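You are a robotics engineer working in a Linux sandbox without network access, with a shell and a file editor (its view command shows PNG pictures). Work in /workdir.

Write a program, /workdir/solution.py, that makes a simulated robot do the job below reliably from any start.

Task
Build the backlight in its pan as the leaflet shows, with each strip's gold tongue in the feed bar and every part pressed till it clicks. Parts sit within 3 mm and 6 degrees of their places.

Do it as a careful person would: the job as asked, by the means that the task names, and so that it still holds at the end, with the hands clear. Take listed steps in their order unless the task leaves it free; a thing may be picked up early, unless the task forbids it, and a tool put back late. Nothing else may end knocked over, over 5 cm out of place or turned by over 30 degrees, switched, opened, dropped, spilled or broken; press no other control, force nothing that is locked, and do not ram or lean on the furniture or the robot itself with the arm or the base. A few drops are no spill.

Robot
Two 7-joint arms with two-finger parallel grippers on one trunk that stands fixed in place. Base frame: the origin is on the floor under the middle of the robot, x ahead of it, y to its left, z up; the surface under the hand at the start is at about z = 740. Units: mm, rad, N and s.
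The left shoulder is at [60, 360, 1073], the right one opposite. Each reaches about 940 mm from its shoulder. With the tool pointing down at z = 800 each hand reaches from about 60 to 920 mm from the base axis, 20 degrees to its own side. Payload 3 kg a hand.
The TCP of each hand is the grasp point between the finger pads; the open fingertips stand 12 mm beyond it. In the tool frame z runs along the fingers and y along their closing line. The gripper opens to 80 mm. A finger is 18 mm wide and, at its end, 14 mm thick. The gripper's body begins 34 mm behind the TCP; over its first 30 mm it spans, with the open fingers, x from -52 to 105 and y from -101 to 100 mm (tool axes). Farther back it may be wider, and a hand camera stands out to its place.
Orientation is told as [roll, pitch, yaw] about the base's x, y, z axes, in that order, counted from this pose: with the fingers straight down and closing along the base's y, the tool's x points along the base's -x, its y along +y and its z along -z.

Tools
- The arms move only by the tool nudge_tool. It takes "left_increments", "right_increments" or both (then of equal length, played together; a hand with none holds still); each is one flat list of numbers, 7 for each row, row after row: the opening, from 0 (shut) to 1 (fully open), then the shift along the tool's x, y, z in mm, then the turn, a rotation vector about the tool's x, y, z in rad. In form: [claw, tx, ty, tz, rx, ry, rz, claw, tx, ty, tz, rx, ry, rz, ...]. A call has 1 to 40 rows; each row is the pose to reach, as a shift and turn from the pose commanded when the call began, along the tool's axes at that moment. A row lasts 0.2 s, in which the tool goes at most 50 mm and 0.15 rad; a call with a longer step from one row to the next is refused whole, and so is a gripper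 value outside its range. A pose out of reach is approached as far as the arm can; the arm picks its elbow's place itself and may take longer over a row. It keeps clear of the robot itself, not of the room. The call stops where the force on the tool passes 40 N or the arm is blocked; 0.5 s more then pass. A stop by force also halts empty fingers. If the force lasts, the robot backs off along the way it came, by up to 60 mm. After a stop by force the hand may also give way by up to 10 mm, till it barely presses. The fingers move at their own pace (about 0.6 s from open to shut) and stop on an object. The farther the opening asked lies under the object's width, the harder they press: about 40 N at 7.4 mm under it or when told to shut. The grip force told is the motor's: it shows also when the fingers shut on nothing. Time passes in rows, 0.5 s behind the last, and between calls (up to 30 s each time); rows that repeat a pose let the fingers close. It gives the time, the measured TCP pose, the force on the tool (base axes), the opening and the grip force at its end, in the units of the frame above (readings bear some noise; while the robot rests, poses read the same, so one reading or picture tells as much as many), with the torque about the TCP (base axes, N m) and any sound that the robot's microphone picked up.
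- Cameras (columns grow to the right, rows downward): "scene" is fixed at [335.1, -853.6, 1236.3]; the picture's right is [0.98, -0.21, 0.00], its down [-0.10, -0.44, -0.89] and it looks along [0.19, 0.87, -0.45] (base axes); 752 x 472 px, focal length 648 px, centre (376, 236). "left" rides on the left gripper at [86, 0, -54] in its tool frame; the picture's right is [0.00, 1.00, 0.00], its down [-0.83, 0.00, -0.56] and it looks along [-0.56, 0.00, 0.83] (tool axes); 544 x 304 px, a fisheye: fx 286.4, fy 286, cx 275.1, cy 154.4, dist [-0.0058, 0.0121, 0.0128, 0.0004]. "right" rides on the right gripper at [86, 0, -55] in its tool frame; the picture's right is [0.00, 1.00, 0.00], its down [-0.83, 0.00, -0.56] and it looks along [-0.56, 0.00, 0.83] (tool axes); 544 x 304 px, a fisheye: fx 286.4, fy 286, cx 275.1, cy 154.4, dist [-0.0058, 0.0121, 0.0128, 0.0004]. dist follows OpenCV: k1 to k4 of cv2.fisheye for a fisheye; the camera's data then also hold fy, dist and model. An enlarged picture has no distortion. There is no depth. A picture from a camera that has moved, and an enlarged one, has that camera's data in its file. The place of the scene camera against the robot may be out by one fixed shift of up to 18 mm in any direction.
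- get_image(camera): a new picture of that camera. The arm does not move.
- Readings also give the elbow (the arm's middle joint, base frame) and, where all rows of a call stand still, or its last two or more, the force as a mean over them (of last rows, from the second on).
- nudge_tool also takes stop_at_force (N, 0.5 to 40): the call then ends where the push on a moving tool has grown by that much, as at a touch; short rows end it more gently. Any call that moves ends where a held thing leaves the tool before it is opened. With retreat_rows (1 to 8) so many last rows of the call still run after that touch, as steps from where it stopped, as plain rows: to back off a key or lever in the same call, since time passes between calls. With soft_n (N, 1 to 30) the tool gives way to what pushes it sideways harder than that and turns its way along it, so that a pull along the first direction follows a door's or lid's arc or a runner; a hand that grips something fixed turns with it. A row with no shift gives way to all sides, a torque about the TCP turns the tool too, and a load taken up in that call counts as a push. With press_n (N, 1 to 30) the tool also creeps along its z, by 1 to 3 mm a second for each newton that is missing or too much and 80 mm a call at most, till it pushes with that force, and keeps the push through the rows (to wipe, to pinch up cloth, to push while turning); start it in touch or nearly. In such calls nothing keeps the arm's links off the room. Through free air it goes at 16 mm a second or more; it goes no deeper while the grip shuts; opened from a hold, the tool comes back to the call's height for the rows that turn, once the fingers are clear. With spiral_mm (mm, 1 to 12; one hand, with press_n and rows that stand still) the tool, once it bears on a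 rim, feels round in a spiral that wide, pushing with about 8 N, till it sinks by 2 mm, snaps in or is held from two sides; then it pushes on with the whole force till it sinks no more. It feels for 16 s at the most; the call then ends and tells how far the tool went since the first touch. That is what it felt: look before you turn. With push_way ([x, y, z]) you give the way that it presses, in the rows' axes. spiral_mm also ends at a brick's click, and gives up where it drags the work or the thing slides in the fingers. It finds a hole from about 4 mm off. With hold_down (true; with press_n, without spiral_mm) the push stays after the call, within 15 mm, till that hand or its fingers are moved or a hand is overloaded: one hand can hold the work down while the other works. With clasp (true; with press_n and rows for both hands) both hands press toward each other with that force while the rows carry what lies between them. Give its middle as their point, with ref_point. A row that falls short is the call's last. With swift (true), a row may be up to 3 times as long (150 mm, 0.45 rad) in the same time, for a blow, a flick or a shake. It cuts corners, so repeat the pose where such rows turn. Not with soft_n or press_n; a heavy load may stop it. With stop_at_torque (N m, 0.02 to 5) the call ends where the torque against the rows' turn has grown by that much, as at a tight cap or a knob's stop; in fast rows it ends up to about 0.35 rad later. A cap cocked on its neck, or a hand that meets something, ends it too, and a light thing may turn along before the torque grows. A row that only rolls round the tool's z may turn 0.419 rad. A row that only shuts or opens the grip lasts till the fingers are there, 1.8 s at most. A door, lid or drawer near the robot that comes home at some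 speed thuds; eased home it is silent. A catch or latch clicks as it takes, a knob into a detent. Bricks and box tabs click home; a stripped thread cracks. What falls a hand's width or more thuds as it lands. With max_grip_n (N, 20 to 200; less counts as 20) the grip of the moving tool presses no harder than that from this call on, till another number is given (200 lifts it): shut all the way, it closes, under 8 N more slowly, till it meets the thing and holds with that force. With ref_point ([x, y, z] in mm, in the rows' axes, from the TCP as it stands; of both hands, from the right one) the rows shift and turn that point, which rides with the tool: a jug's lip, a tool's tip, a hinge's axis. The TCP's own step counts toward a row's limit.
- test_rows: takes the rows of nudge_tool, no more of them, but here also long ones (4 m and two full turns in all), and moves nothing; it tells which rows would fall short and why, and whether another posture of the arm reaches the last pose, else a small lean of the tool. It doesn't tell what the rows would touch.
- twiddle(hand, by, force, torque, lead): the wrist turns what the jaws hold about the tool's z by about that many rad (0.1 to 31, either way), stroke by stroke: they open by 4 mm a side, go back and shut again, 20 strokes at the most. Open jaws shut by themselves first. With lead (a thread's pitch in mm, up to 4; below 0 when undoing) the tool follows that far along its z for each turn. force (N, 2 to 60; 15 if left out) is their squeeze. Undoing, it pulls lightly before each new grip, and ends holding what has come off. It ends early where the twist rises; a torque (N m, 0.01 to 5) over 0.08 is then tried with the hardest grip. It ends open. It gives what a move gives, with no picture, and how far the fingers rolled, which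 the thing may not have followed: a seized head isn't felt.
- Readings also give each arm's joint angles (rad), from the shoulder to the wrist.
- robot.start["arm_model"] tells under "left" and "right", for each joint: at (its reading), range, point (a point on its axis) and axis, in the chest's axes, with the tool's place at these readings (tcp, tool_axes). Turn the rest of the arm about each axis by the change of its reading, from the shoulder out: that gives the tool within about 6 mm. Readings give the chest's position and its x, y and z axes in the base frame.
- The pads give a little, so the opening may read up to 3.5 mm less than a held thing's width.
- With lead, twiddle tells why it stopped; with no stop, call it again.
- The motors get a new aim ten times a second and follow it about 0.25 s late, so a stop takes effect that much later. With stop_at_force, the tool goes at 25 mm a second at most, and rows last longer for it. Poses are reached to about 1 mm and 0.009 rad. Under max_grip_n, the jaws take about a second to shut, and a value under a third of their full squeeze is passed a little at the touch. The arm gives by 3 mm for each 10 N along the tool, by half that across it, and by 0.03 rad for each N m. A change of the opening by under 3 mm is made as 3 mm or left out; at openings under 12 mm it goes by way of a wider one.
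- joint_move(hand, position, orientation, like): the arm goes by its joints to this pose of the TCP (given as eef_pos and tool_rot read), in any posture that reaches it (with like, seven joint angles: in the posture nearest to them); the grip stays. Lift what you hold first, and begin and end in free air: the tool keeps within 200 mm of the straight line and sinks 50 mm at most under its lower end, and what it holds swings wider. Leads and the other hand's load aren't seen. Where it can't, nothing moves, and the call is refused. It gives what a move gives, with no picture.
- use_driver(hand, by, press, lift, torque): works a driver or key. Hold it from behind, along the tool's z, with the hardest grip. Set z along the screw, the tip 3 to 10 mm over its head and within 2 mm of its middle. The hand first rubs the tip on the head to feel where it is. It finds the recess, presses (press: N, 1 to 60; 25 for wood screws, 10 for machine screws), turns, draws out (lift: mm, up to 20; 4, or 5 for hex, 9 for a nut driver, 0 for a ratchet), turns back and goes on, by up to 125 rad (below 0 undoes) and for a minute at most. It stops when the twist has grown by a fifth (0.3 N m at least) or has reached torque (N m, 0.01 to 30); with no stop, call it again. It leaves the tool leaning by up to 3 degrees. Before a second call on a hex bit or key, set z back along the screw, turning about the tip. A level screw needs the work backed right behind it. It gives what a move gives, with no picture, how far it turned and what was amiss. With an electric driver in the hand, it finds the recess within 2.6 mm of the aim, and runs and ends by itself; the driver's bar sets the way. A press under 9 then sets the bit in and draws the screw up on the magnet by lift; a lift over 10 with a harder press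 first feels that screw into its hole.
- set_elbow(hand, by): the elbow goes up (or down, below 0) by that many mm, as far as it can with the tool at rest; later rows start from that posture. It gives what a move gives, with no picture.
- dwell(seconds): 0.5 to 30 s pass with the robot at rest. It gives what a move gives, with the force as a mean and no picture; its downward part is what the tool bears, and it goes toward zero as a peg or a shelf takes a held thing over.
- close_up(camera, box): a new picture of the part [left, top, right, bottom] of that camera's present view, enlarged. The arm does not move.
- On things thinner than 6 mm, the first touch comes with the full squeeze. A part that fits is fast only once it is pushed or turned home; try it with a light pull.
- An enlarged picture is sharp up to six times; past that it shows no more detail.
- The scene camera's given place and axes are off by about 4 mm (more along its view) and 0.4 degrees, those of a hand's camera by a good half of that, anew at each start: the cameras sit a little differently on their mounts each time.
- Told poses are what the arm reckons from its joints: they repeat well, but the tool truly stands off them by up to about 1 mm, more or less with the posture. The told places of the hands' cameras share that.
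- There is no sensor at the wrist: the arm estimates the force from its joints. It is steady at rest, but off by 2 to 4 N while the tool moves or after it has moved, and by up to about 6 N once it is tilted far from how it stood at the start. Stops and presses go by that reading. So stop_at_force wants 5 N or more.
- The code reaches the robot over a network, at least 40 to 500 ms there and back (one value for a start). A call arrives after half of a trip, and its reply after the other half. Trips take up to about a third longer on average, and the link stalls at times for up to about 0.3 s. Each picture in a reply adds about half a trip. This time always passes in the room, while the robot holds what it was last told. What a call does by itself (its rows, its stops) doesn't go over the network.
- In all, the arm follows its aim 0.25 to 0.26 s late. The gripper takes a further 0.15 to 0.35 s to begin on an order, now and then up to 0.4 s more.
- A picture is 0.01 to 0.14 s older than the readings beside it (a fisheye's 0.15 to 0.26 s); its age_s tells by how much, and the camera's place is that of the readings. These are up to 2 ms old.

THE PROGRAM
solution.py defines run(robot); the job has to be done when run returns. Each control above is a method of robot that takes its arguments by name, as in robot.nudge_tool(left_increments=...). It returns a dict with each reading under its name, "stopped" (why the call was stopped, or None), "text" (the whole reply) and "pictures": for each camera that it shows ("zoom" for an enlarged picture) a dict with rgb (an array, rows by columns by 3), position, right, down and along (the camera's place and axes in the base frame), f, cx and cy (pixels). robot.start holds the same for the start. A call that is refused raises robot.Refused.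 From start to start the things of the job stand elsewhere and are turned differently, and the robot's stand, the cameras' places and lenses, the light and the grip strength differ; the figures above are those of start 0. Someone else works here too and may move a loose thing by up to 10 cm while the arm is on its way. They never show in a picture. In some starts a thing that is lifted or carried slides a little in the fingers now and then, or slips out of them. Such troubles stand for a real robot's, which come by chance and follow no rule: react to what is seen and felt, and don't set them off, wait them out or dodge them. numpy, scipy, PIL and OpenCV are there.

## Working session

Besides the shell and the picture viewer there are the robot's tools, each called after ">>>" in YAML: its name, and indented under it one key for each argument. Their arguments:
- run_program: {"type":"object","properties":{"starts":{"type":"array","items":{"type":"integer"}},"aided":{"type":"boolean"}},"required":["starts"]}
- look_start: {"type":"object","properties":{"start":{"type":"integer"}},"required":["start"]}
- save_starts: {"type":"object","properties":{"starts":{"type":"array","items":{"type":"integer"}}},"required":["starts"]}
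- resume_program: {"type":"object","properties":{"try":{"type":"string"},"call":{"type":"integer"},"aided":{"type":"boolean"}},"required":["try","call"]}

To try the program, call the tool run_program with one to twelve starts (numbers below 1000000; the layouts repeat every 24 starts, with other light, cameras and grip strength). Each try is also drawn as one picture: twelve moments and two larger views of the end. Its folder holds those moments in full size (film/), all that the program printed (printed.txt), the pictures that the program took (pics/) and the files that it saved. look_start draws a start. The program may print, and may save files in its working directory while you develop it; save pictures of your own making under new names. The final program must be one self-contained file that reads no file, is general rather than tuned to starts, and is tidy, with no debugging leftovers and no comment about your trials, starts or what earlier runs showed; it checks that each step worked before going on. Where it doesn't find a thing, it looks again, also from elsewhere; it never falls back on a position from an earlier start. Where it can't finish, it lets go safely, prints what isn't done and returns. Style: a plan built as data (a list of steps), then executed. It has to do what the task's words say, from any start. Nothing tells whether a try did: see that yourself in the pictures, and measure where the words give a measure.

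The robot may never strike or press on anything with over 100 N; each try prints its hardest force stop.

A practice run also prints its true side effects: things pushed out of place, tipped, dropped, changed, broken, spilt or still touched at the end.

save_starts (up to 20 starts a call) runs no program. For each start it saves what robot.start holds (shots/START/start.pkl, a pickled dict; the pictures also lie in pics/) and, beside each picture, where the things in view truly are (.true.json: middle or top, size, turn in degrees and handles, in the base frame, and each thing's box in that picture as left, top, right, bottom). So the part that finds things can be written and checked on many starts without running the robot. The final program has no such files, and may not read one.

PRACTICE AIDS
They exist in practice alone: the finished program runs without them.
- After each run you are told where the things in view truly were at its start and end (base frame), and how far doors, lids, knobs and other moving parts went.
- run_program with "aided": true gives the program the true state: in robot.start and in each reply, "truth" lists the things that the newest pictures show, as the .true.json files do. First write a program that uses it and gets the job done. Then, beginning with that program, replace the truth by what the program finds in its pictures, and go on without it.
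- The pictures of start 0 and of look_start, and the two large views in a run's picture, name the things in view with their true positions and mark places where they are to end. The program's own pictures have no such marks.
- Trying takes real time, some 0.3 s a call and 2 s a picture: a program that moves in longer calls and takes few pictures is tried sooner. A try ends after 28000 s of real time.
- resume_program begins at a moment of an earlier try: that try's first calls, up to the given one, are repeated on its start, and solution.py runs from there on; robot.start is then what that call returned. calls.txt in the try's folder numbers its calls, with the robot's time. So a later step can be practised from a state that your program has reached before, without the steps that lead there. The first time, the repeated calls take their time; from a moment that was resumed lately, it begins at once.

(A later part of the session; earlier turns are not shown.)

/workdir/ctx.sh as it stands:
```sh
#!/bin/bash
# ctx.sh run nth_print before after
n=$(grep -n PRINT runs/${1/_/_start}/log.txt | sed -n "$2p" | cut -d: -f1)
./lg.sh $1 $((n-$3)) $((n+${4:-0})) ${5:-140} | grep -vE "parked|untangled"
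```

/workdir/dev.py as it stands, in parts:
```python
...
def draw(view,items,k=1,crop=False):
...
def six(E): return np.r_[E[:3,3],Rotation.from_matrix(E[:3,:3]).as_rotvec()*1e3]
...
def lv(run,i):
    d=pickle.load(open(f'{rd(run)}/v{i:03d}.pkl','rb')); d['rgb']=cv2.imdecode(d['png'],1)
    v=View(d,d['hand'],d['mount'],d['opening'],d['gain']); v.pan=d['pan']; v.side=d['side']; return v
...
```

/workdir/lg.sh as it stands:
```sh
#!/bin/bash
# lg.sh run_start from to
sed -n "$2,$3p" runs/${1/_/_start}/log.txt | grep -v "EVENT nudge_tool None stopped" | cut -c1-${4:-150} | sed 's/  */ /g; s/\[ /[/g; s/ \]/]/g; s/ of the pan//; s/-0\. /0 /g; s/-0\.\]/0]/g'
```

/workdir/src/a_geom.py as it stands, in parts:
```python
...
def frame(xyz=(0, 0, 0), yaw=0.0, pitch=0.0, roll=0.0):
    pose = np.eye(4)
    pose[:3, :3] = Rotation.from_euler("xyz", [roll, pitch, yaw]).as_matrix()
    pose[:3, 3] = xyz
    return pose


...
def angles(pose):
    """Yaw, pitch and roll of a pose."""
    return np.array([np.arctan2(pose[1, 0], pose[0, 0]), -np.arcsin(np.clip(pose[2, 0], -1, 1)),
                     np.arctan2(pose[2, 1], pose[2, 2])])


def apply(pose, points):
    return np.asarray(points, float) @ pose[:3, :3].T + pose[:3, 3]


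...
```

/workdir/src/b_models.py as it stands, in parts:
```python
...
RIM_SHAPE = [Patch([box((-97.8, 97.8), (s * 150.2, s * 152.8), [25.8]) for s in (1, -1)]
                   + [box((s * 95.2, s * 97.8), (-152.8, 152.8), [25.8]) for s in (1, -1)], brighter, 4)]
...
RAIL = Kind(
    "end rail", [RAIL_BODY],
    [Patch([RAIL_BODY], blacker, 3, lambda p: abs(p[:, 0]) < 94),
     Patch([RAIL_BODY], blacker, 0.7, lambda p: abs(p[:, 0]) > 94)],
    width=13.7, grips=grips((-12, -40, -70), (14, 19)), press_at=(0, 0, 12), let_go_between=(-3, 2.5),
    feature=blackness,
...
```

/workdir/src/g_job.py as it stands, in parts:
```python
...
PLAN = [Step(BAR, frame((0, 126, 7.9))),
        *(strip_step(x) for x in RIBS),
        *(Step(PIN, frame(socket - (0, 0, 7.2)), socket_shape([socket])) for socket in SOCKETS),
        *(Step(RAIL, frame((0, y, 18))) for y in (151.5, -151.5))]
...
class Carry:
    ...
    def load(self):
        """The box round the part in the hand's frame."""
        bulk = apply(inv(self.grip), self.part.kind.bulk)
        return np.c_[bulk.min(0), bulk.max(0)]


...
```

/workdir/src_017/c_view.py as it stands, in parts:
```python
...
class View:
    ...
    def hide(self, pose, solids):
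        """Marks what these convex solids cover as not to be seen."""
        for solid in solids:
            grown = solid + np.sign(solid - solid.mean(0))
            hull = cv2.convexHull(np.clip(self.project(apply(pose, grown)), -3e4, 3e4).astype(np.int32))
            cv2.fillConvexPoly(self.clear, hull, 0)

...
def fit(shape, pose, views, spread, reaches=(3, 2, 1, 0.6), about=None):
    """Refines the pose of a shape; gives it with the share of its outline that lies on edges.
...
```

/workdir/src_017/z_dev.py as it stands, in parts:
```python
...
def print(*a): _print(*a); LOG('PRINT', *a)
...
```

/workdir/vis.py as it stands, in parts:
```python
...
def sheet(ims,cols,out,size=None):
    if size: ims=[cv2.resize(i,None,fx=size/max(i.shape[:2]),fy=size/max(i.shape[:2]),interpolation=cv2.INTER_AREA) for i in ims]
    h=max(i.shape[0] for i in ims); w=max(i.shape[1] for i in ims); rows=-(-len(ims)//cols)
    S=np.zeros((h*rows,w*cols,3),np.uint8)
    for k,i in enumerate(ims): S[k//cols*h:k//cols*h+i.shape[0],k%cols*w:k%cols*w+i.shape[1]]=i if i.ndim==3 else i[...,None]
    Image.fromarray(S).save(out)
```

```bash
cd /workdir && export OMP_NUM_THREADS=1 OPENBLAS_NUM_THREADS=1; grep -h -B6 -E "down" runs/018_start{114,119,105}/log.txt | grep -E "option.* 32\." | cut -c1-130 | sed 's/  */ /g'; grep -B3 "left the tool" runs/014_start9/log.txt runs/015_start8/log.txt | cut -c5-130 | sed 's/  */ /g' | head -8; cat > t14.py <<'E'
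from dev import *
import sys
ims=[]
for run,i,gx in (('018_114',51,-12),('018_119',85,-12),('018_105',68,-12)):
    v=lv(run,i); pose=v.hand_pose@inv(frame((gx,0,14))); pads=v.hand_pose@frame((0,0,-8))
    p,s=fit(RAIL.shape,pose,[v],(2,.3,2,.005,.04,.015),about=pads)
    print(six(inv(pose)@p),s, apply(inv(v.hand_pose)@p,(-94.5,0,12)))
    v0=copy.deepcopy(v); v.hide(p,RAIL.solids)
    sh=RIM_SHAPE+[q for st in PLAN for q in st.filled]
    pan,s=fit(sh,v.pan,[v],(1.5,1.5,.4,0,0,.004),(2.5,1.5,1,.6),frame(v.hand_pose[:3,3]))
    im=draw(v0,[(p,RAIL.shape),(pan,sh)],3); h,w=im.shape[:2]
    ims+=[cv2.resize(im,(500,500),interpolation=cv2.INTER_AREA),im[h-500:,w//2-250:w//2+250]]
sheet(ims[::2]+ims[1::2],3,'pics/a.png',480)
E
python3 t14.py
```

```text
[v49 c307] option 2.12 right [-12. 14.] [ -8.68 -240.7 14. 0. -0. ] [-12. 151.5 32. -0. -0. ]
[v63 c370] option 1.53 left [-12. 14.] [-12.7 151.76 34.68 -0.01 0.03] [-12. 151.5 32. -0. -0. ]
[v65 c397] option 2.57 right [-40. 14.] [ -37.91 -286.81 14. 0. -0. ] [ -40. -151.5 32. -0. -0. ]
[v83 c502] option 2.76 right [-40. 14.] [-100.13 -224.54 14. -0.01 -0. ] [-40. 151.5 32. 0. -0. ]
[v96 c560] option 1.48 left [-12. 14.] [-10.25 151.68 34.1 0. -0.04] [-12. 151.5 32. 0. -0. ]
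[v98 c590] option 2.57 right [-40. 14.] [ -37.75 -287.22 14. -0. -0. ] [ -40. -151.5 32. -0. -0. ]
[v66 c378] option 5.33 left [40. 14.] [ -91.15 -230.54 14. -0.11 -0. ] [-40. 151.5 32. -0. -0. ]
[v69 c408] option 2.59 right [40. 14.] [ -29.31 -286.1 14. -0.07 -0. ] [ -40. -151.5 32. 0. -0. ]
/014_start9/log.txt-[v17 c52] option 2.54 left [-13.12 286.31 21.2 0. -0. ] [72. 16. 20.7 -1.57 -0. ]
/014_start9/log.txt-[v18 c55] pre [ 0.19 -0.09 0.49 0.05 2.45 1.81] 0.74
/014_start9/log.txt-[v18 c58] gripped 14.7 [0.34 0.05 0.36 0.05 2.45 1.36]
/014_start9/log.txt:[v18 c60] EVENT nudge_tool None stopped in row 7 (left hand): the held thing left the tool; the commanded 
/014_start9/log.txt:[v18 c60] PRINT light strip at (72, -2) of the pan: the left arm was stopped: stopped in row 7 (left hand)

/014_start9/log.txt-[v33 c112] option 1.64 left [-14.22 201. 21.2 0.18 -0. ] [24. 16. 20.7 -1.57 -0. ]
/014_start9/log.txt-[v34 c115] pre [ 0.69 -0.51 0.81 0.04 1.96 1.57] 0.79
[-1.48 -0.05  2.8   0.17 82.92  6.81] 0.5734265734265734 [-82.66  -0.69   8.59]
[-0.81 -0.03 -0.68 -0.06 -5.73 -2.61] 0.3683238636363636 [-83.37   0.22  -3.22]
[-1.26 -0.33  1.77  0.49 93.55  4.  ] 0.29670240415854454 [-82.23  -0.72   8.54]
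```

View /workdir/pics/a.png

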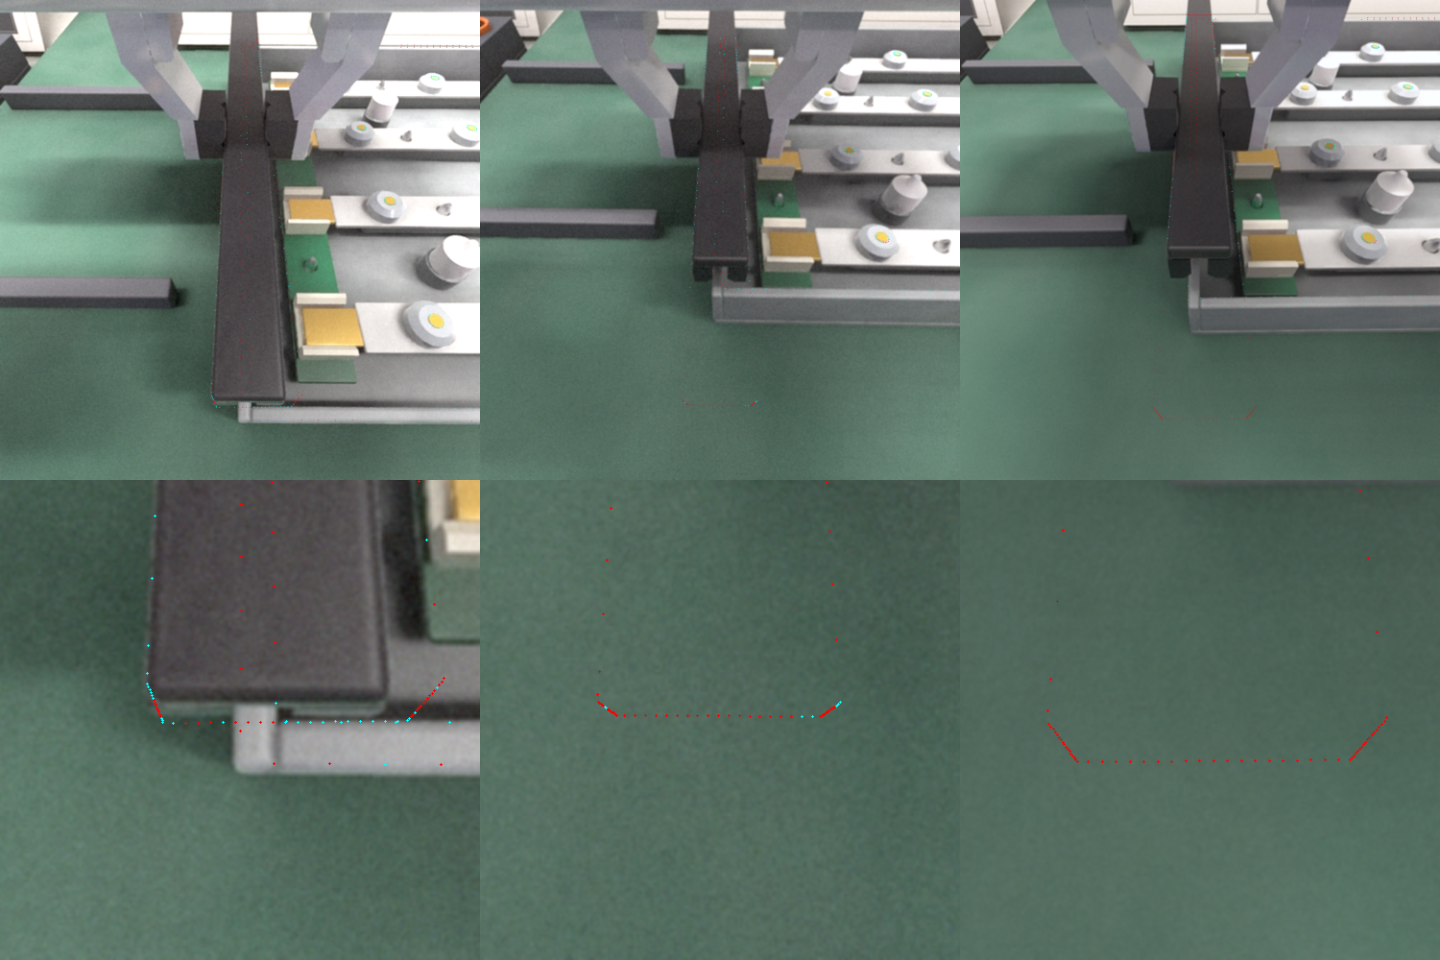

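```bash
cd /workdir && export OMP_NUM_THREADS=1 OPENBLAS_NUM_THREADS=1; sed -n 356,374p runs/018_start106/calls.txt | tr '\n' ';'; grep -E "parked|untang" runs/018_start106/log.txt | tail -3; tail -22 runs/018_start106/log.txt | cut -c1-110 | head -14; python3 - <<'E'
from dev import *
for i in (51,52):
    v=lv('018_106',i); print(v.hand_pose[:3,3],angles(v.hand_pose))
d=pickle.load(open('shots/0/start.pkl','rb')); print(d['arm_model']['right']['range'])
a=cv2.imread('runs/018_start106/film/11_669s.png'); print(a.shape)
E
```

```text
356 640.0 s nudge_tool;357 641.8 s nudge_tool;358 643.6 s nudge_tool;359 649.2 s nudge_tool;360 650.7 s nudge_tool;361 650.9 s close_up;362 652.0 s nudge_tool;363 652.9 s nudge_tool;364 653.7 s nudge_tool;365 654.6 s nudge_tool;366 656.1 s nudge_tool;367 657.2 s nudge_tool;368 658.3 s nudge_tool;369 659.4 s nudge_tool;370 660.5 s nudge_tool;371 661.6 s nudge_tool;372 662.7 s nudge_tool;373 665.8 s nudge_tool;374 668.6 s joint_move;[v35 c191]   parked left [ 0.22 -0.92 -0.59  2.8  -0.49  1.21  0.01]
[v52 c373]   parked right [ 0.7  -0.42 -0.91  3.03 -1.1   0.42  1.25]
[v52 c374]   untangled [-0.14 -0.8  -0.25  2.81 -0.2   1.12 -0.23] [ 0.    0.4  -0.5   2.   -0.01 -7.  ]
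[v51 c356]   at [ 0.33  0.03  0.67  5.81  7.   -1.94]
[v51 c357]   gripped 12.0 [ 0.03 -0.06  0.03 -0.   -1.    0.  ]
[v52 c361]   hold [-0.32 -0.   -0.3  -0.    0.   -0.  ] 0.68
[v52 c361]   holder [0. 0. 0.] 0.0 0.4
[v52 c365] PRINT support pin at (-48, -85) of the pan: the right arm does not get to its goal
[v52 c366] EVENT nudge_tool None stopped in row 5 (right hand): the arm was blocked (arm near the robot's body
[v52 c366] PRINT support pin at (-48, -85) of the pan: the right arm was stopped in row 5 (right hand): the ar
[v52 c367] EVENT nudge_tool None stopped in row 2 (right hand): the arm was blocked (arm near the robot's body
[v52 c367] PRINT support pin at (-48, -85) of the pan: the right arm was stopped in row 2 (right hand): the ar
[v52 c368] EVENT nudge_tool None stopped in row 3 (right hand): the arm was blocked (arm near the robot's body
[v52 c368] PRINT support pin at (-48, -85) of the pan: the right arm was stopped in row 3 (right hand): the ar
[v52 c369] EVENT nudge_tool None stopped in row 3 (right hand): the arm was blocked (arm near the robot's body
[v52 c369] PRINT support pin at (-48, -85) of the pan: the right arm was stopped in row 3 (right hand): the ar
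[v52 c370] EVENT nudge_tool None stopped in row 2 (right hand): the arm was blocked (arm near the robot's body
[ 387.1 -353.4  795.9] [2.09 0.75 0.  ]
[ 367.4 -310.3  831.4] [-0.7  -0.29  0.  ]
[[-2.86234, 2.86234], [-1.72788, 1.72788], [-2.86234, 2.86234], [0.10472, 3.03687], [-2.86234, 2.86234], [-0.57596, 3.12414], [-3.64774, 2.07694]]
(400, 640, 3)
```

View /workdir/runs/018_start106/film/11_669s.png

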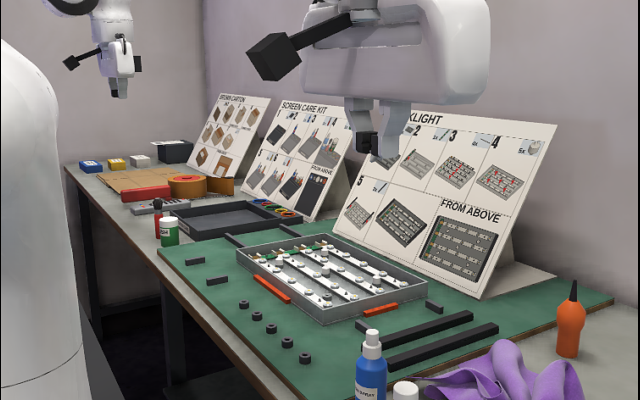

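```bash
cd /workdir && export OMP_NUM_THREADS=1 OPENBLAS_NUM_THREADS=1; python3 - <<'E'
from dev import *
d=pickle.load(open('shots/0/start.pkl','rb'))
for s in ('right','left'):
    m=d['arm_model'][s]; P=np.array(m['point']); A=np.array(m['axis']); R=np.array(m['tool_axes'])
    print(s,np.round(m['at'],2),m['range'][6],m['tcp']); print(np.c_[(P-m['tcp'])@R.T*(-1,1,-1),A@R.T*(-1,1,-1)][3:]); print(norm(P[3]-P[1]),norm(P[5]-P[3]),norm(P[5]-P[1]))
E
./ctx.sh 018_96 1 24 14 120 | grep -E "option|  pin| pin \[|gripped|PRINT|down|holder"; echo; ./ctx.sh 018_98 1 16 30 120 | grep -E "option| pin \[|gripped|PRINT|down|holder|survey"
```

```text
right [ 0.01 -0.22  0.08  2.45  0.02  0.91  0.07] [-3.64774, 2.07694] [510.7, -318.8, -50.5]
[[-441.1   -33.84  376.34   -0.09    1.     -0.02]
 [ -87.77   -6.36  206.99    0.79    0.06   -0.61]
 [ -87.77   -6.36  206.99   -0.07    1.      0.  ]
 [  -0.03   -0.05  100.      0.      0.     -1.  ]]
326.6312446781538 392.783579086499 397.04142101297185
left [ 0.09 -0.05  0.13  2.25  0.01  0.95  0.21] [-3.64774, 2.07694] [561.4, 248.2, -43.7]
[[-437.81   95.55  363.7     0.22    0.98    0.01]
 [ -86.05   18.6   207.02   -0.79    0.17    0.58]
 [ -86.05   18.6   207.02    0.21    0.98    0.  ]
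 [   0.02   -0.01  100.      0.      0.      1.  ]]
326.5485415677124 392.68360037057823 455.8807080805241
[v47 c293] option 33.09 right [-0.64 5.03] [-183.8 -203.22 13.3 -1.11 0.] [-160. -269.5 13.3 -1.57
[v48 c303] gripped 11.8 [0 -0.27 0.1 0 0. 1.]
[v50 c313] pin [-159.27 -266.18 8.2] [-0.05 0.72 -0.7] 0.97
[v50 c313] option 30.32 right [-3.67 8.15] [-159.27 -266.18 13.3 -1.5 0.] [-160. 230. 13.3 1.57
[v51 c325] gripped 11.8 [-0.39 0.22 0.1 -7. 0. 0]
[v53 c338] pin [-159.66 231.31 8.2] [0. -0.72 -0.7] 1.0
[v53 c338] option 27.18 left [-6.61 7.08] [-159.65 230.02 16.16 -1.56 0.75] [-130. 279.62 13.11 -1.57 
[v54 c346] gripped 11.8 [0 0.84 0 0 0 0]
[v56 c358] pin [-130.58 274.51 6.5] [0 -1. 0.] 0.81
[v56 c358] option 12.22 left [-9.56 14.47] [-130.59 271.73 16.06 -1.58 0.75] [-169.31 -33.16 22.47 -0.52 
[v57 c369] gripped 11.8 [-0.21 0.28 0.08 0 0. 0]
[v58 c372] holder [-0.31 -0.42 -0.15] 0.94 0.4
[v58 c377] down 0.79 [0.47 -0.13 0.65 -3.44 -0.22 -1.77] 9
[v58 c379] PRINT support pin at (-48, -85): the fallen pin does not stay upright
[v70 c404] pin [-166.05 -36.39 14.7] [0. 0. 1.] 0.96
[v70 c404] option 0.26 right [0. 20.5] [-166.05 -36.39 23.5 0. 0] [-48. -85. 25.3 0 0]
[v71 c412] gripped 11.8 [0. -0.21 0.1 -6. -2. 0.]
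[v72 c416] down 3.29 [-0.22 0.08 3.29 -2.01 -3.01 -3.81] 9

[v51 c380] gripped 12.0 [-0.07 0.43 0.07 -6.17 0.03 6.55]
[v52 c383] holder [-0.22 -0.06 0.19] 0.92 0.4
[v52 c388] down 0.89 [0.66 -0.09 0.68 2.32 4.79 -0.79] 8
[v54 c394] pin [-165.42 -35. 14.7] [0. 0. 1.] 0.99
[v54 c394] option 0.32 right [0. 20.5] [-165.42 -35. 23.5 0. 0] [-48. 75. 25.3 0. 0]
[v55 c408] gripped 12.0 [0.3 -0.08 0.1 1. 0. 0]
[v56 c416] down 1.33 [0.04 0.26 1.33 -0.99 6.99 -2.83] 8
[v56 c422] PRINT support pin at (-48, -85): no support pin is to be seen
[v66 c444] survey rail(80,-279,0) rail(2,-242,0) pin(-164,-10,0) 5
[v68 c448] pin [-163.19 -9.77 6.5] [-0.52 0.85 0.] 0.96
[v68 c449] option 23.41 right [-6.7 11.7] [-163.19 -9.77 13.2 -1.02 0] [-160. 245. 13.2 1.57 
[v69 c456] gripped 12.0 [0.09 -0.22 0.1 0. 0 0.]
[v71 c467] pin [-159.8 244.36 6.5] [0. -1. 0.] 0.87
[v71 c468] option 12.21 left [-9.56 14.47] [-159.79 241.58 16.06 -1.57 0.75] [-169.32 -33.2 22.28 -0.52 
[v72 c479] gripped 12.0 [0.01 0.72 0.14 0. 0. 0.]
[v73 c482] holder [-0.53 -0.18 0.1] 0.94 0.4
[v73 c485] down 0.94 [-0.1 0.21 1.07 -7.34 -1.2 -1.92] 9
[v75 c491] pin [-165.63 -36.07 14.7] [0. 0. 1.] 0.99
[v75 c492] option 0.56 right [0. 20.5] [-165.63 -36.07 23.5 0. 0] [-48. -85. 25.3 0. 0]
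[v76 c502] gripped 12.0 [0. -0.53 0 0 0 0.]
[v77 c507] down 1.53 [-0.03 0.35 1.53 0 -2. -0.89] 9
```

```bash
cd /workdir && ./ctx.sh 018_105 1 5 9 130 | grep -vE " pan "; echo; ./ctx.sh 018_107 1 12 14 120| grep -vE " pan "; echo; ./ctx.sh 018_119 1 27 0 120 | grep -vE " pan " | head -14; echo; ./ctx.sh 018_109 1 2 14 120
```

```text
[v47 c285] press 24 -0.2 [0.49 -0.62] 1 [-2.8 0.6 8.3]
[v47 c286] support pin at (-48, 75)
[v47 c286] option 2.3 left [0. 20.5] [-149.4 -249.37 20.5 -0.79 0] [-48. 75. 25.3 0. 0]
[v48 c289] pre [0.81 0.79 0. 0. 0. 0.] 0.98
[v48 c294] at [-0.24 -0.48 3.64 -4. 2. -0.6]
[v48 c294] PRINT support pin at (-48, 75): the fingers met something on their way down to the support pin
[v58 c316] survey rail(12,-288,0) rail(-52,-235,0) pin(-149,-250,0) pin(-120,-283,0) 5
[v58 c316] support pin at (-48, 75)
[v60 c320] pin [-119.2 -281.86 11.7] [0. 0. 1.] 1.0
[v62 c324] pin [-148.36 -249.12 11.7] [0. 0. 1.] 1.0
[v62 c325] option 2.75 left [0. 20.5] [-148.36 -249.12 20.5 -1.57 0] [-48. 75. 25.3 0 0]
[v63 c328] pre [1.19 1.09 0. 0. 0. 0.] 0.93

[v37 c189] pin [-194.77 -213.77 11.7] [0. 0. 1.] 0.99
[v39 c193] pin [-169.57 -284.69 11.7] [0. 0. 1.] 1.0
[v39 c193] option 2.03 right [0. 20.5] [-127.96 -18.56 20.5 0. 0] [48. 75. 25.3 0 0]
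[v40 c196] pre [-0.56 0.21 0. 0. 0. 0.] 0.92
[v40 c206] at [0.37 -0.03 0.62 -3. -3. 0]
[v40 c207] gripped 11.8 [0. -0.06 0. 0 1. 0.]
[v41 c210] hold [0 0. -0.09 0 0 0.] 0.67
[v41 c215] down 1.74 [-0.38 -0.22 1.74 -1.02 0.02 -6.69] 5
[v41 c220] press 24 1.05 [1.18 0.52] 0 [-0.7 1.7 3.2]
[v41 c222] press 30 -0.15 [2.08 1.02] 0 [-5.5 -2. 24.5]
[v41 c224] press 35 0.05 [2.18 1.22] 0 [-6.4 -3. 24.1]
[v41 c225] PRINT support pin at (48, 75): the support pin did not click home
[v51 c246] survey rail(3,-288,0) rail(3,-242,0) pin(48,75,5) pin(-147,104,0) pin(-168,-286,0) pin(-188,-64,0) pin(-
[v51 c246] support pin at (48, 75)
[v53 c251] pin [46.97 74.37 17.7] [0. 0. 1.] 0.98
[v55 c255] pin [-147.15 104.47 6.5] [-0.35 0.94 0.] 0.95
[v57 c259] pin [-188.11 -63.81 11.7] [0. 0. 1.] 1.0
[v59 c263] pin [-193.77 -213.73 11.7] [0. 0. 1.] 0.98
[v61 c267] pin [-168.81 -284.82 11.7] [0. 0. 1.] 1.0
[v61 c267] option 1.81 right [-2.36 21.34] [44.6 74.37 27.34 0. -0.3] [45.64 75. 26.14 0 -0.3]
[v62 c270] pre [0.61 0.34 0. 0. 0. 0.] 0.56
[v62 c273] at [0.4 0.41 0.06 1.18 1. 3.82]
[v62 c274] gripped 11.8 [-0.13 0.42 -0.07 0 0. 0.]

[v51 c325] press 24 0.58 [0.58 0.71] 1 [0.2 -0.4 3.4]
[v51 c326] support pin at (-48, 75)
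[v51 c326] option 1.31 right [0. 20.5] [-152.05 -279.73 23.5 0.79 0] [-48. 75. 25.3 -0.01 0 
[v52 c329] pre [-1. -2.18 0. 0. 0. 0.] 0.69
[v52 c333] at [0.26 -0.23 0.6 -9. -1.99 -1.41]
[v52 c334] gripped 11.6 [-0.35 -0.11 -0.1 0 0. 0.]
[v53 c337] hold [0 0.01 -0.6 0. 0 0.] 0.54
[v53 c342] down 10.0 [0.55 0.39 10. -10. 2.02 -1.35] 8
[v54 c344] hold [0. 0 0.02 0 0 0.] 0.56
[v54 c349] down 10.02 [1.56 0.4 10.03 -3. 5. 0.26] 8
[v55 c351] hold [0. 0 0.01 0 0. 0] 0.56
[v55 c356] down 7.92 [-1.84 0.47 7.93 -10. 1.99 0.95] 8
[v56 c358] hold [0 0.01 -1.05 0 0 0.] 0.49
[v56 c360] down 8.89 [1.93 0.02 8.89 2. -1.02 1.89] 8

[v56 c383] option 1.53 left [-12. 14.] [-20.44 307.48 53.92 0. 0.02] [-12. 151.5 32. 0 0]
[v57 c386] pre [-0.89 0.25 -0.05 0.03 -0.13 -2.27] 0.18
[v57 c386] PRINT end rail at (0, 152): the end rail is no longer where it was seen
[v67 c407] pan [1.42 0.31 0. 0. 0. 1.92] 0.85
[v67 c407] survey rail(2,-242,0) rail(-9,306,43) 5
[v67 c407] end rail at (0, 152)
[v67 c408] option 1.6 left [-12. 14.] [-21.04 306.58 57. 0. 0.01] [-12. 151.5 32. 0. 0]
[v68 c411] pre [0.73 -0.13 0.4 -0.09 -0.9 8.4] 0.28
[v68 c411] PRINT end rail at (0, 152): the end rail is no longer where it was seen
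[v78 c432] pan [0.01 0.04 0. 0. 0. -0.8] 0.85
[v78 c432] survey rail(2,-288,0) rail(2,-242,0) 5
[v78 c432] end rail at (0, 152)
[v78 c432] option 2.39 right [-12. 14.] [-10.45 -242.15 14. 0. 0] [-12. 151.5 32. 0 0]
[v79 c435] pre [0.91 -0.59 -0.65 -0.1 3. -6.39] 0.96
```

```bash
cd /workdir && wc -l src/*.py && cat src/a_geom.py src/b_models.py
```

```text
   89 src/a_geom.py
  209 src/b_models.py
  155 src/c_view.py
  250 src/d_find.py
  137 src/e_arm.py
  173 src/f_bench.py
  363 src/g_job.py
    5 src/h_run.py
   39 src/z_dev.py
 1420 total
"""Builds the backlight in its pan: feed bar, four light strips, five support pins, two end rails.

Each hand first calibrates its camera on its own finger pads and on the pan. Then, for each step
of the plan, a part is found, gripped, measured in the fingers, set on its seat and pressed till
its click is heard. Poses are 4 x 4 matrices; units are mm, rad and N.
"""
import copy
import functools
import itertools
from dataclasses import dataclass, replace

import cv2
import numpy as np
from numpy.linalg import inv, norm
from scipy import ndimage
from scipy.linalg import block_diag
from scipy.spatial import cKDTree
from scipy.spatial.transform import Rotation

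PI = np.pi


# ---------------------------------------------------------------- geometry

def frame(xyz=(0, 0, 0), yaw=0.0, pitch=0.0, roll=0.0):
    pose = np.eye(4)
    pose[:3, :3] = Rotation.from_euler("xyz", [roll, pitch, yaw]).as_matrix()
    pose[:3, 3] = xyz
    return pose


def facing(place, target):
    """The frame at a place whose z points at a target."""
    ray = target - place
    return frame(place, np.arctan2(ray[1], ray[0]), np.arccos(ray[2] / norm(ray)))


def twist(six):
    """The pose made of a shift and a rotation vector."""
    pose = np.eye(4)
    pose[:3, :3] = cv2.Rodrigues(np.array(six[3:], float))[0]
    pose[:3, 3] = six[:3]
    return pose


def turn_of(pose):
    return Rotation.from_matrix(pose[:3, :3]).as_rotvec()


def angles(pose):
    """Yaw, pitch and roll of a pose."""
    return np.array([np.arctan2(pose[1, 0], pose[0, 0]), -np.arcsin(np.clip(pose[2, 0], -1, 1)),
                     np.arctan2(pose[2, 1], pose[2, 2])])


def apply(pose, points):
    return np.asarray(points, float) @ pose[:3, :3].T + pose[:3, 3]


def shifted(pose, by):
    pose = pose.copy()
    pose[:3, 3] += by
    return pose


def raised(pose, by):
    return shifted(pose, (0, 0, by))


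def wrap(angle):
    return (angle + PI) % (2 * PI) - PI


def box(xs, ys, zs):
    """The corners of a box."""
    return np.array(list(itertools.product(xs, ys, zs)), float)


def lathe(profile, x=0.0, y=0.0):
    """Points of an upright round solid with the given (radius, height) profile."""
    turn = np.arange(24) * PI / 12
    return np.vstack([np.c_[x + r * np.cos(turn), y + r * np.sin(turn), np.full(24, z)] for r, z in profile])


def block(xs, ys, zs, step=2.5):
    """Points that fill a box."""
    return box(*(np.linspace(a, b, int(np.ceil((b - a) / step)) + 1) for a, b in (xs, ys, zs)))


# ---------------------------------------------------------------- what things look like

def brighter(fall):
    return fall.mean(-1)


def darker(fall):
    return -fall.mean(-1)


def redder(fall):
    return fall[..., 0]


def yellower(fall):
    return fall[..., :2].mean(-1) - fall[..., 2]


def greener(fall):
    return fall[..., 1] - fall[..., 0]


def blacker(fall):
    return np.maximum(-1.5 * greener(fall), 0.5 * darker(fall))


def unlike(fall):
    return norm(fall, axis=-1) / np.sqrt(3)


@dataclass(eq=False)
class Patch:
    """Convex solids with one outline; `cue` rates a change of colour from its outside to its inside."""
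    solids: list
    cue: callable
    spacing: float = 1.0
    only: callable = None
    on_hand: bool = False


# The hand's frame: origin at the TCP, z up along the fingers, y their closing line, the camera at -x.
FINGERTIP = 12.2
CAMERA_AT = np.array([-86.0, 0.0, 54.0])
PAD = [-8.8, 9.5, -9.6, 5.0]


def gripper_boxes(opening):
    """Boxes round the fingertips, fingers, body, rear box, camera, its bracket and the wrist."""
    gap = opening / 2
    return [((-9, 9), (gap, gap + 15), (-FINGERTIP, 7)), ((-9, 9), (-gap - 15, -gap), (-FINGERTIP, 7)),
            ((-11, 11), (gap, gap + 27), (7, 40)), ((-11, 11), (-gap - 27, -gap), (7, 40)),
            ((-22, 22), (-102, 102), (34, 60)), ((-32, 32), (-104, 104), (60, 130)),
            ((30, 53), (-28, 28), (56, 115)), ((-112, -70), (-15, 15), (44, 90)),
            ((-85, -30), (-8, 8), (66, 115)), ((-55, 55), (-90, 90), (115, 280))]


def pad_shape(opening):
    """The outer and lower edges of the black pads, on the side that faces the camera."""
    gap = opening / 2
    faces = [box([PAD[0]], (side * gap, side * (gap + PAD[1])), (PAD[2], PAD[3])) for side in (1, -1)]
    return [Patch(faces, darker, 0.15, lambda p: (abs(p[:, 1]) > gap + 1) & (p[:, 2] < PAD[3] - 1), True)]


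# The pan's frame: origin in the middle of its underside, y along its length toward the feed bar.
SOCKETS = np.array([(48, 75, 12), (48, -85, 12), (0, -5, 12), (-48, 75, 12), (-48, -85, 12)], float)
RIBS = (72, 24, -24, -72)


def socket_shape(sockets):
    return [Patch([lathe([(7.2, z)], x, y) for x, y, z in sockets], brighter),
            Patch([lathe([(3.95, z)], x, y) for x, y, z in sockets], darker, 0.6)]


RIM_SHAPE = [Patch([box((-97.8, 97.8), (s * 150.2, s * 152.8), [25.8]) for s in (1, -1)]
                   + [box((s * 95.2, s * 97.8), (-152.8, 152.8), [25.8]) for s in (1, -1)], brighter, 4)]


def rib_shape(x):
    return [Patch([box((x - 4.65, x + 4.65), (-130.7, 99.7), [11.3])], brighter, 6)]


# The fixture in the pan's frame: a green mat with guides for the pan, rests for the parts, and the leaflets.
MAT_X, MAT_Y, MAT_THICKNESS = (-203, 151), (-310, 310), 12
TABLE_EDGE = -223
MAT_HEIGHT = 740 + MAT_THICKNESS
FIXTURE_TOPS = np.vstack(
    [block((-98, 98), (y, y + 2.5), (26, 26), 4) for y in (-152.8, 150.3)]
    + [block((x, x + 2.5), (-153, 153), (26, 26), 4) for x in (-97.8, 95.3)]
    + [block((x - 4.7, x + 4.7), (-131, 100), (11.3, 11.3), 10) for x in RIBS]
    + [[(x, 68, 18.5), (x, -102, 18.5)] for x in RIBS]
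    + [lathe([(7.2, z)], x, y)[::2] for x, y, z in SOCKETS]
    + [block((x - 4, x + 4), ys, (12, 12), 8) for x in (72, -58) for ys in ((178, 300), (-210, -178))]
    + [block((-184, -148), (y - 4, y + 4), (12, 12), 8) for y in (75, 185)]
    + [block((-30, 30), (y, y), (8, 8), 8) for y in (163, -163)] + [block((-108, -108), (-60, 60), (8, 8), 8)]
    + [block((x, x), (-450, 450), (z, z), 6) for x, z in ((MAT_X[0], 0), (TABLE_EDGE, -MAT_THICKNESS))]
    + [apply(frame((MAT_X[1], 0, 0), pitch=-0.944), block((0, 330), (-210, 530), (0, 0), 15))])


def in_pan(places):
    return (abs(places[..., :2]) < (98, 153)).all(-1)


def ground(places):
    """The height of the pan's floor, the mat, the table or the room's floor under places."""
    x, y = places[..., 0], places[..., 1]
    return np.select([in_pan(places), (x > MAT_X[0]) & (abs(y) < MAT_Y[1]), x > TABLE_EDGE],
                     [3, 0, -MAT_THICKNESS], -MAT_HEIGHT)


def within(u, v, us, vs):
    return (u >= us[0]) & (u <= us[1]) & (v >= vs[0]) & (v <= vs[1])


def paleness(rgb):
    return np.log(rgb.min(-1) + 15)


def greyness(rgb):
    """0 for the green of the mat, 1 for what has no green tint."""
    return np.clip(1 - (rgb[..., 1] - rgb[..., 0]) / (rgb[..., 1] + rgb[..., 0] + 10) / 0.16, 0, 1)


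def blackness(rgb):
    return greyness(rgb) * np.clip((150 - rgb.max(-1)) / 40, 0, 1)


def saturation(rgb):
    return np.ptp(rgb, axis=-1) / (rgb.max(-1) + 30)


@dataclass(eq=False)
class Kind:
    """A kind of part. Its frame has the origin under its middle, x along it and z up."""
    name: str
    solids: list
    shape: list
    width: float
    grips: list
    press_at: tuple
    let_go_between: tuple  # heights above the seat between which its pegs, socket or wall guide it
    turns: tuple = (0, PI)
    feature: callable = paleness
    pattern: callable = None

    def bulk(self):
        return np.vstack([block(*zip(solid.min(0), solid.max(0)), 6) if len(solid) == 8 else solid[::2]
                          for solid in self.solids])


def grips(offsets, heights, yaws=(0, PI)):
    return [frame(yaw=yaw) @ frame((x, 0, z)) for x, z, yaw in itertools.product(offsets, heights, yaws)]


CLIPS, BAR_HOLES = (-72, -24, 24, 72), (-48, 48)
BAR_PLATE = box((-88, 88), (-9, 9), (0, 1.6))
BAR_CLIPS = [box((x + a, x + b), (-8.1, 8.1), (1.6, top)) for x in CLIPS
             for a, b, top in ((-9.5, 9.5, 2.6), (-9.5, -7.4, 9.4), (7.4, 9.5, 9.4))]
BAR = Kind(
    "feed bar", [BAR_PLATE, *BAR_CLIPS],
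    [Patch(BAR_CLIPS, brighter, 2), Patch([lathe([(2.55, 1.4)], x) for x in BAR_HOLES], unlike, 0.7)],
    width=18, grips=grips((0, 24, -24, 48, -48), (7.2, 10.2, 11.7)), press_at=(0, 0, 1.6), let_go_between=(4.2, 5.9),
    pattern=lambda u, v: within(u, v, (-96, 96), (-11, 11)) * np.where((abs(u % 48 - 24) < 10) & (abs(v) < 9), 1, -1))

LEDS, STRIP_HOLES = (95, 40.5, -14, -68.5, -123), (70, -100)
STRIP_PLATE, TONGUE = box((-134, 116), (-8, 8), (0, 1.6)), box((115, 134), (-6, 6), (0, 1.6))
LED_DISCS = Patch([lathe([(2.2, 7.6)], x) for x in LEDS], yellower, 0.7)
STRIP = Kind(
    "light strip", [STRIP_PLATE, TONGUE, *(lathe([(7.5, 1.6), (7.5, 5), (5, 7.6)], x) for x in LEDS)],
    [Patch([STRIP_PLATE], brighter, 6), Patch([lathe([(2.45, 0.9)], x) for x in STRIP_HOLES], darker, 0.7),
     LED_DISCS, Patch([STRIP_PLATE, TONGUE], redder, 1.5, lambda p: (p[:, 0] > 115.9) | (p[:, 0] < -133.9))],
    width=16, grips=grips(np.arange(-81, 82, 13.5), (5.2, 9.2, 11.7)), press_at=(14, 0, 1.6),
    let_go_between=(2.8, 5.2), turns=(0,),
    pattern=lambda u, v: 2 * within(u, v, (-134, 116), (-8, 8)) - 1 * within(u, v, (-146, 128), (-14, 14)))

RAIL_BODY = box((-94.5, 94.5), (-6.85, 6.85), (0, 12))
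RAIL = Kind(
    "end rail", [RAIL_BODY],
    [Patch([RAIL_BODY], blacker, 3, lambda p: abs(p[:, 0]) < 94),
     Patch([RAIL_BODY], blacker, 0.7, lambda p: abs(p[:, 0]) > 94)],
    width=13.7, grips=grips((-12, -40, -70), (14, 19)), press_at=(0, 0, 12), let_go_between=(-3, 2.5),
    feature=blackness,
    pattern=lambda u, v: 2 * within(u, v, (-95, 95), (-8, 8)) - 1 * within(u, v, (-110, 110), (-15, 15)))

ROUND = tuple(np.arange(24) * PI / 12)
STEM = 7
PIN_SOLIDS = [lathe([(1.3, 0), (2.5, 2), (2.5, STEM)]), lathe([(6.5, STEM), (6.5, 16.5), (3, 18.5)]),
              lathe([(3, 18.5), (1.3, 22)])]
PIN_MIDDLE = frame((0, 0, 11.7))
PIN_RESTS = ((PI / 2, 6.5), (2.34, 8.2))  # tilt and height of the middle of a pin on its side or on its cone
PIN = Kind("support pin", PIN_SOLIDS, [Patch(PIN_SOLIDS, brighter, 0.6)], width=13,
           grips=grips((0, 4, -4), (20.5,), ROUND), press_at=(0, 0, 22), let_go_between=(0, 4.2), turns=ROUND)

HOLDER_TOP = 10
HOLDER_BODY = lathe([(7.5, 0), (7.5, HOLDER_TOP - 0.5), (7, HOLDER_TOP)])
HOLDER_SHAPE = [Patch([HOLDER_BODY], lambda fall: -greener(fall)), Patch([lathe([(3.9, HOLDER_TOP)])], darker, 0.6)]


@dataclass(eq=False)
class Part:
    kind: Kind
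    pose: np.ndarray
    inspected: bool = False

    @property
    def bulk(self):
        return apply(self.pose, self.kind.bulk)
```

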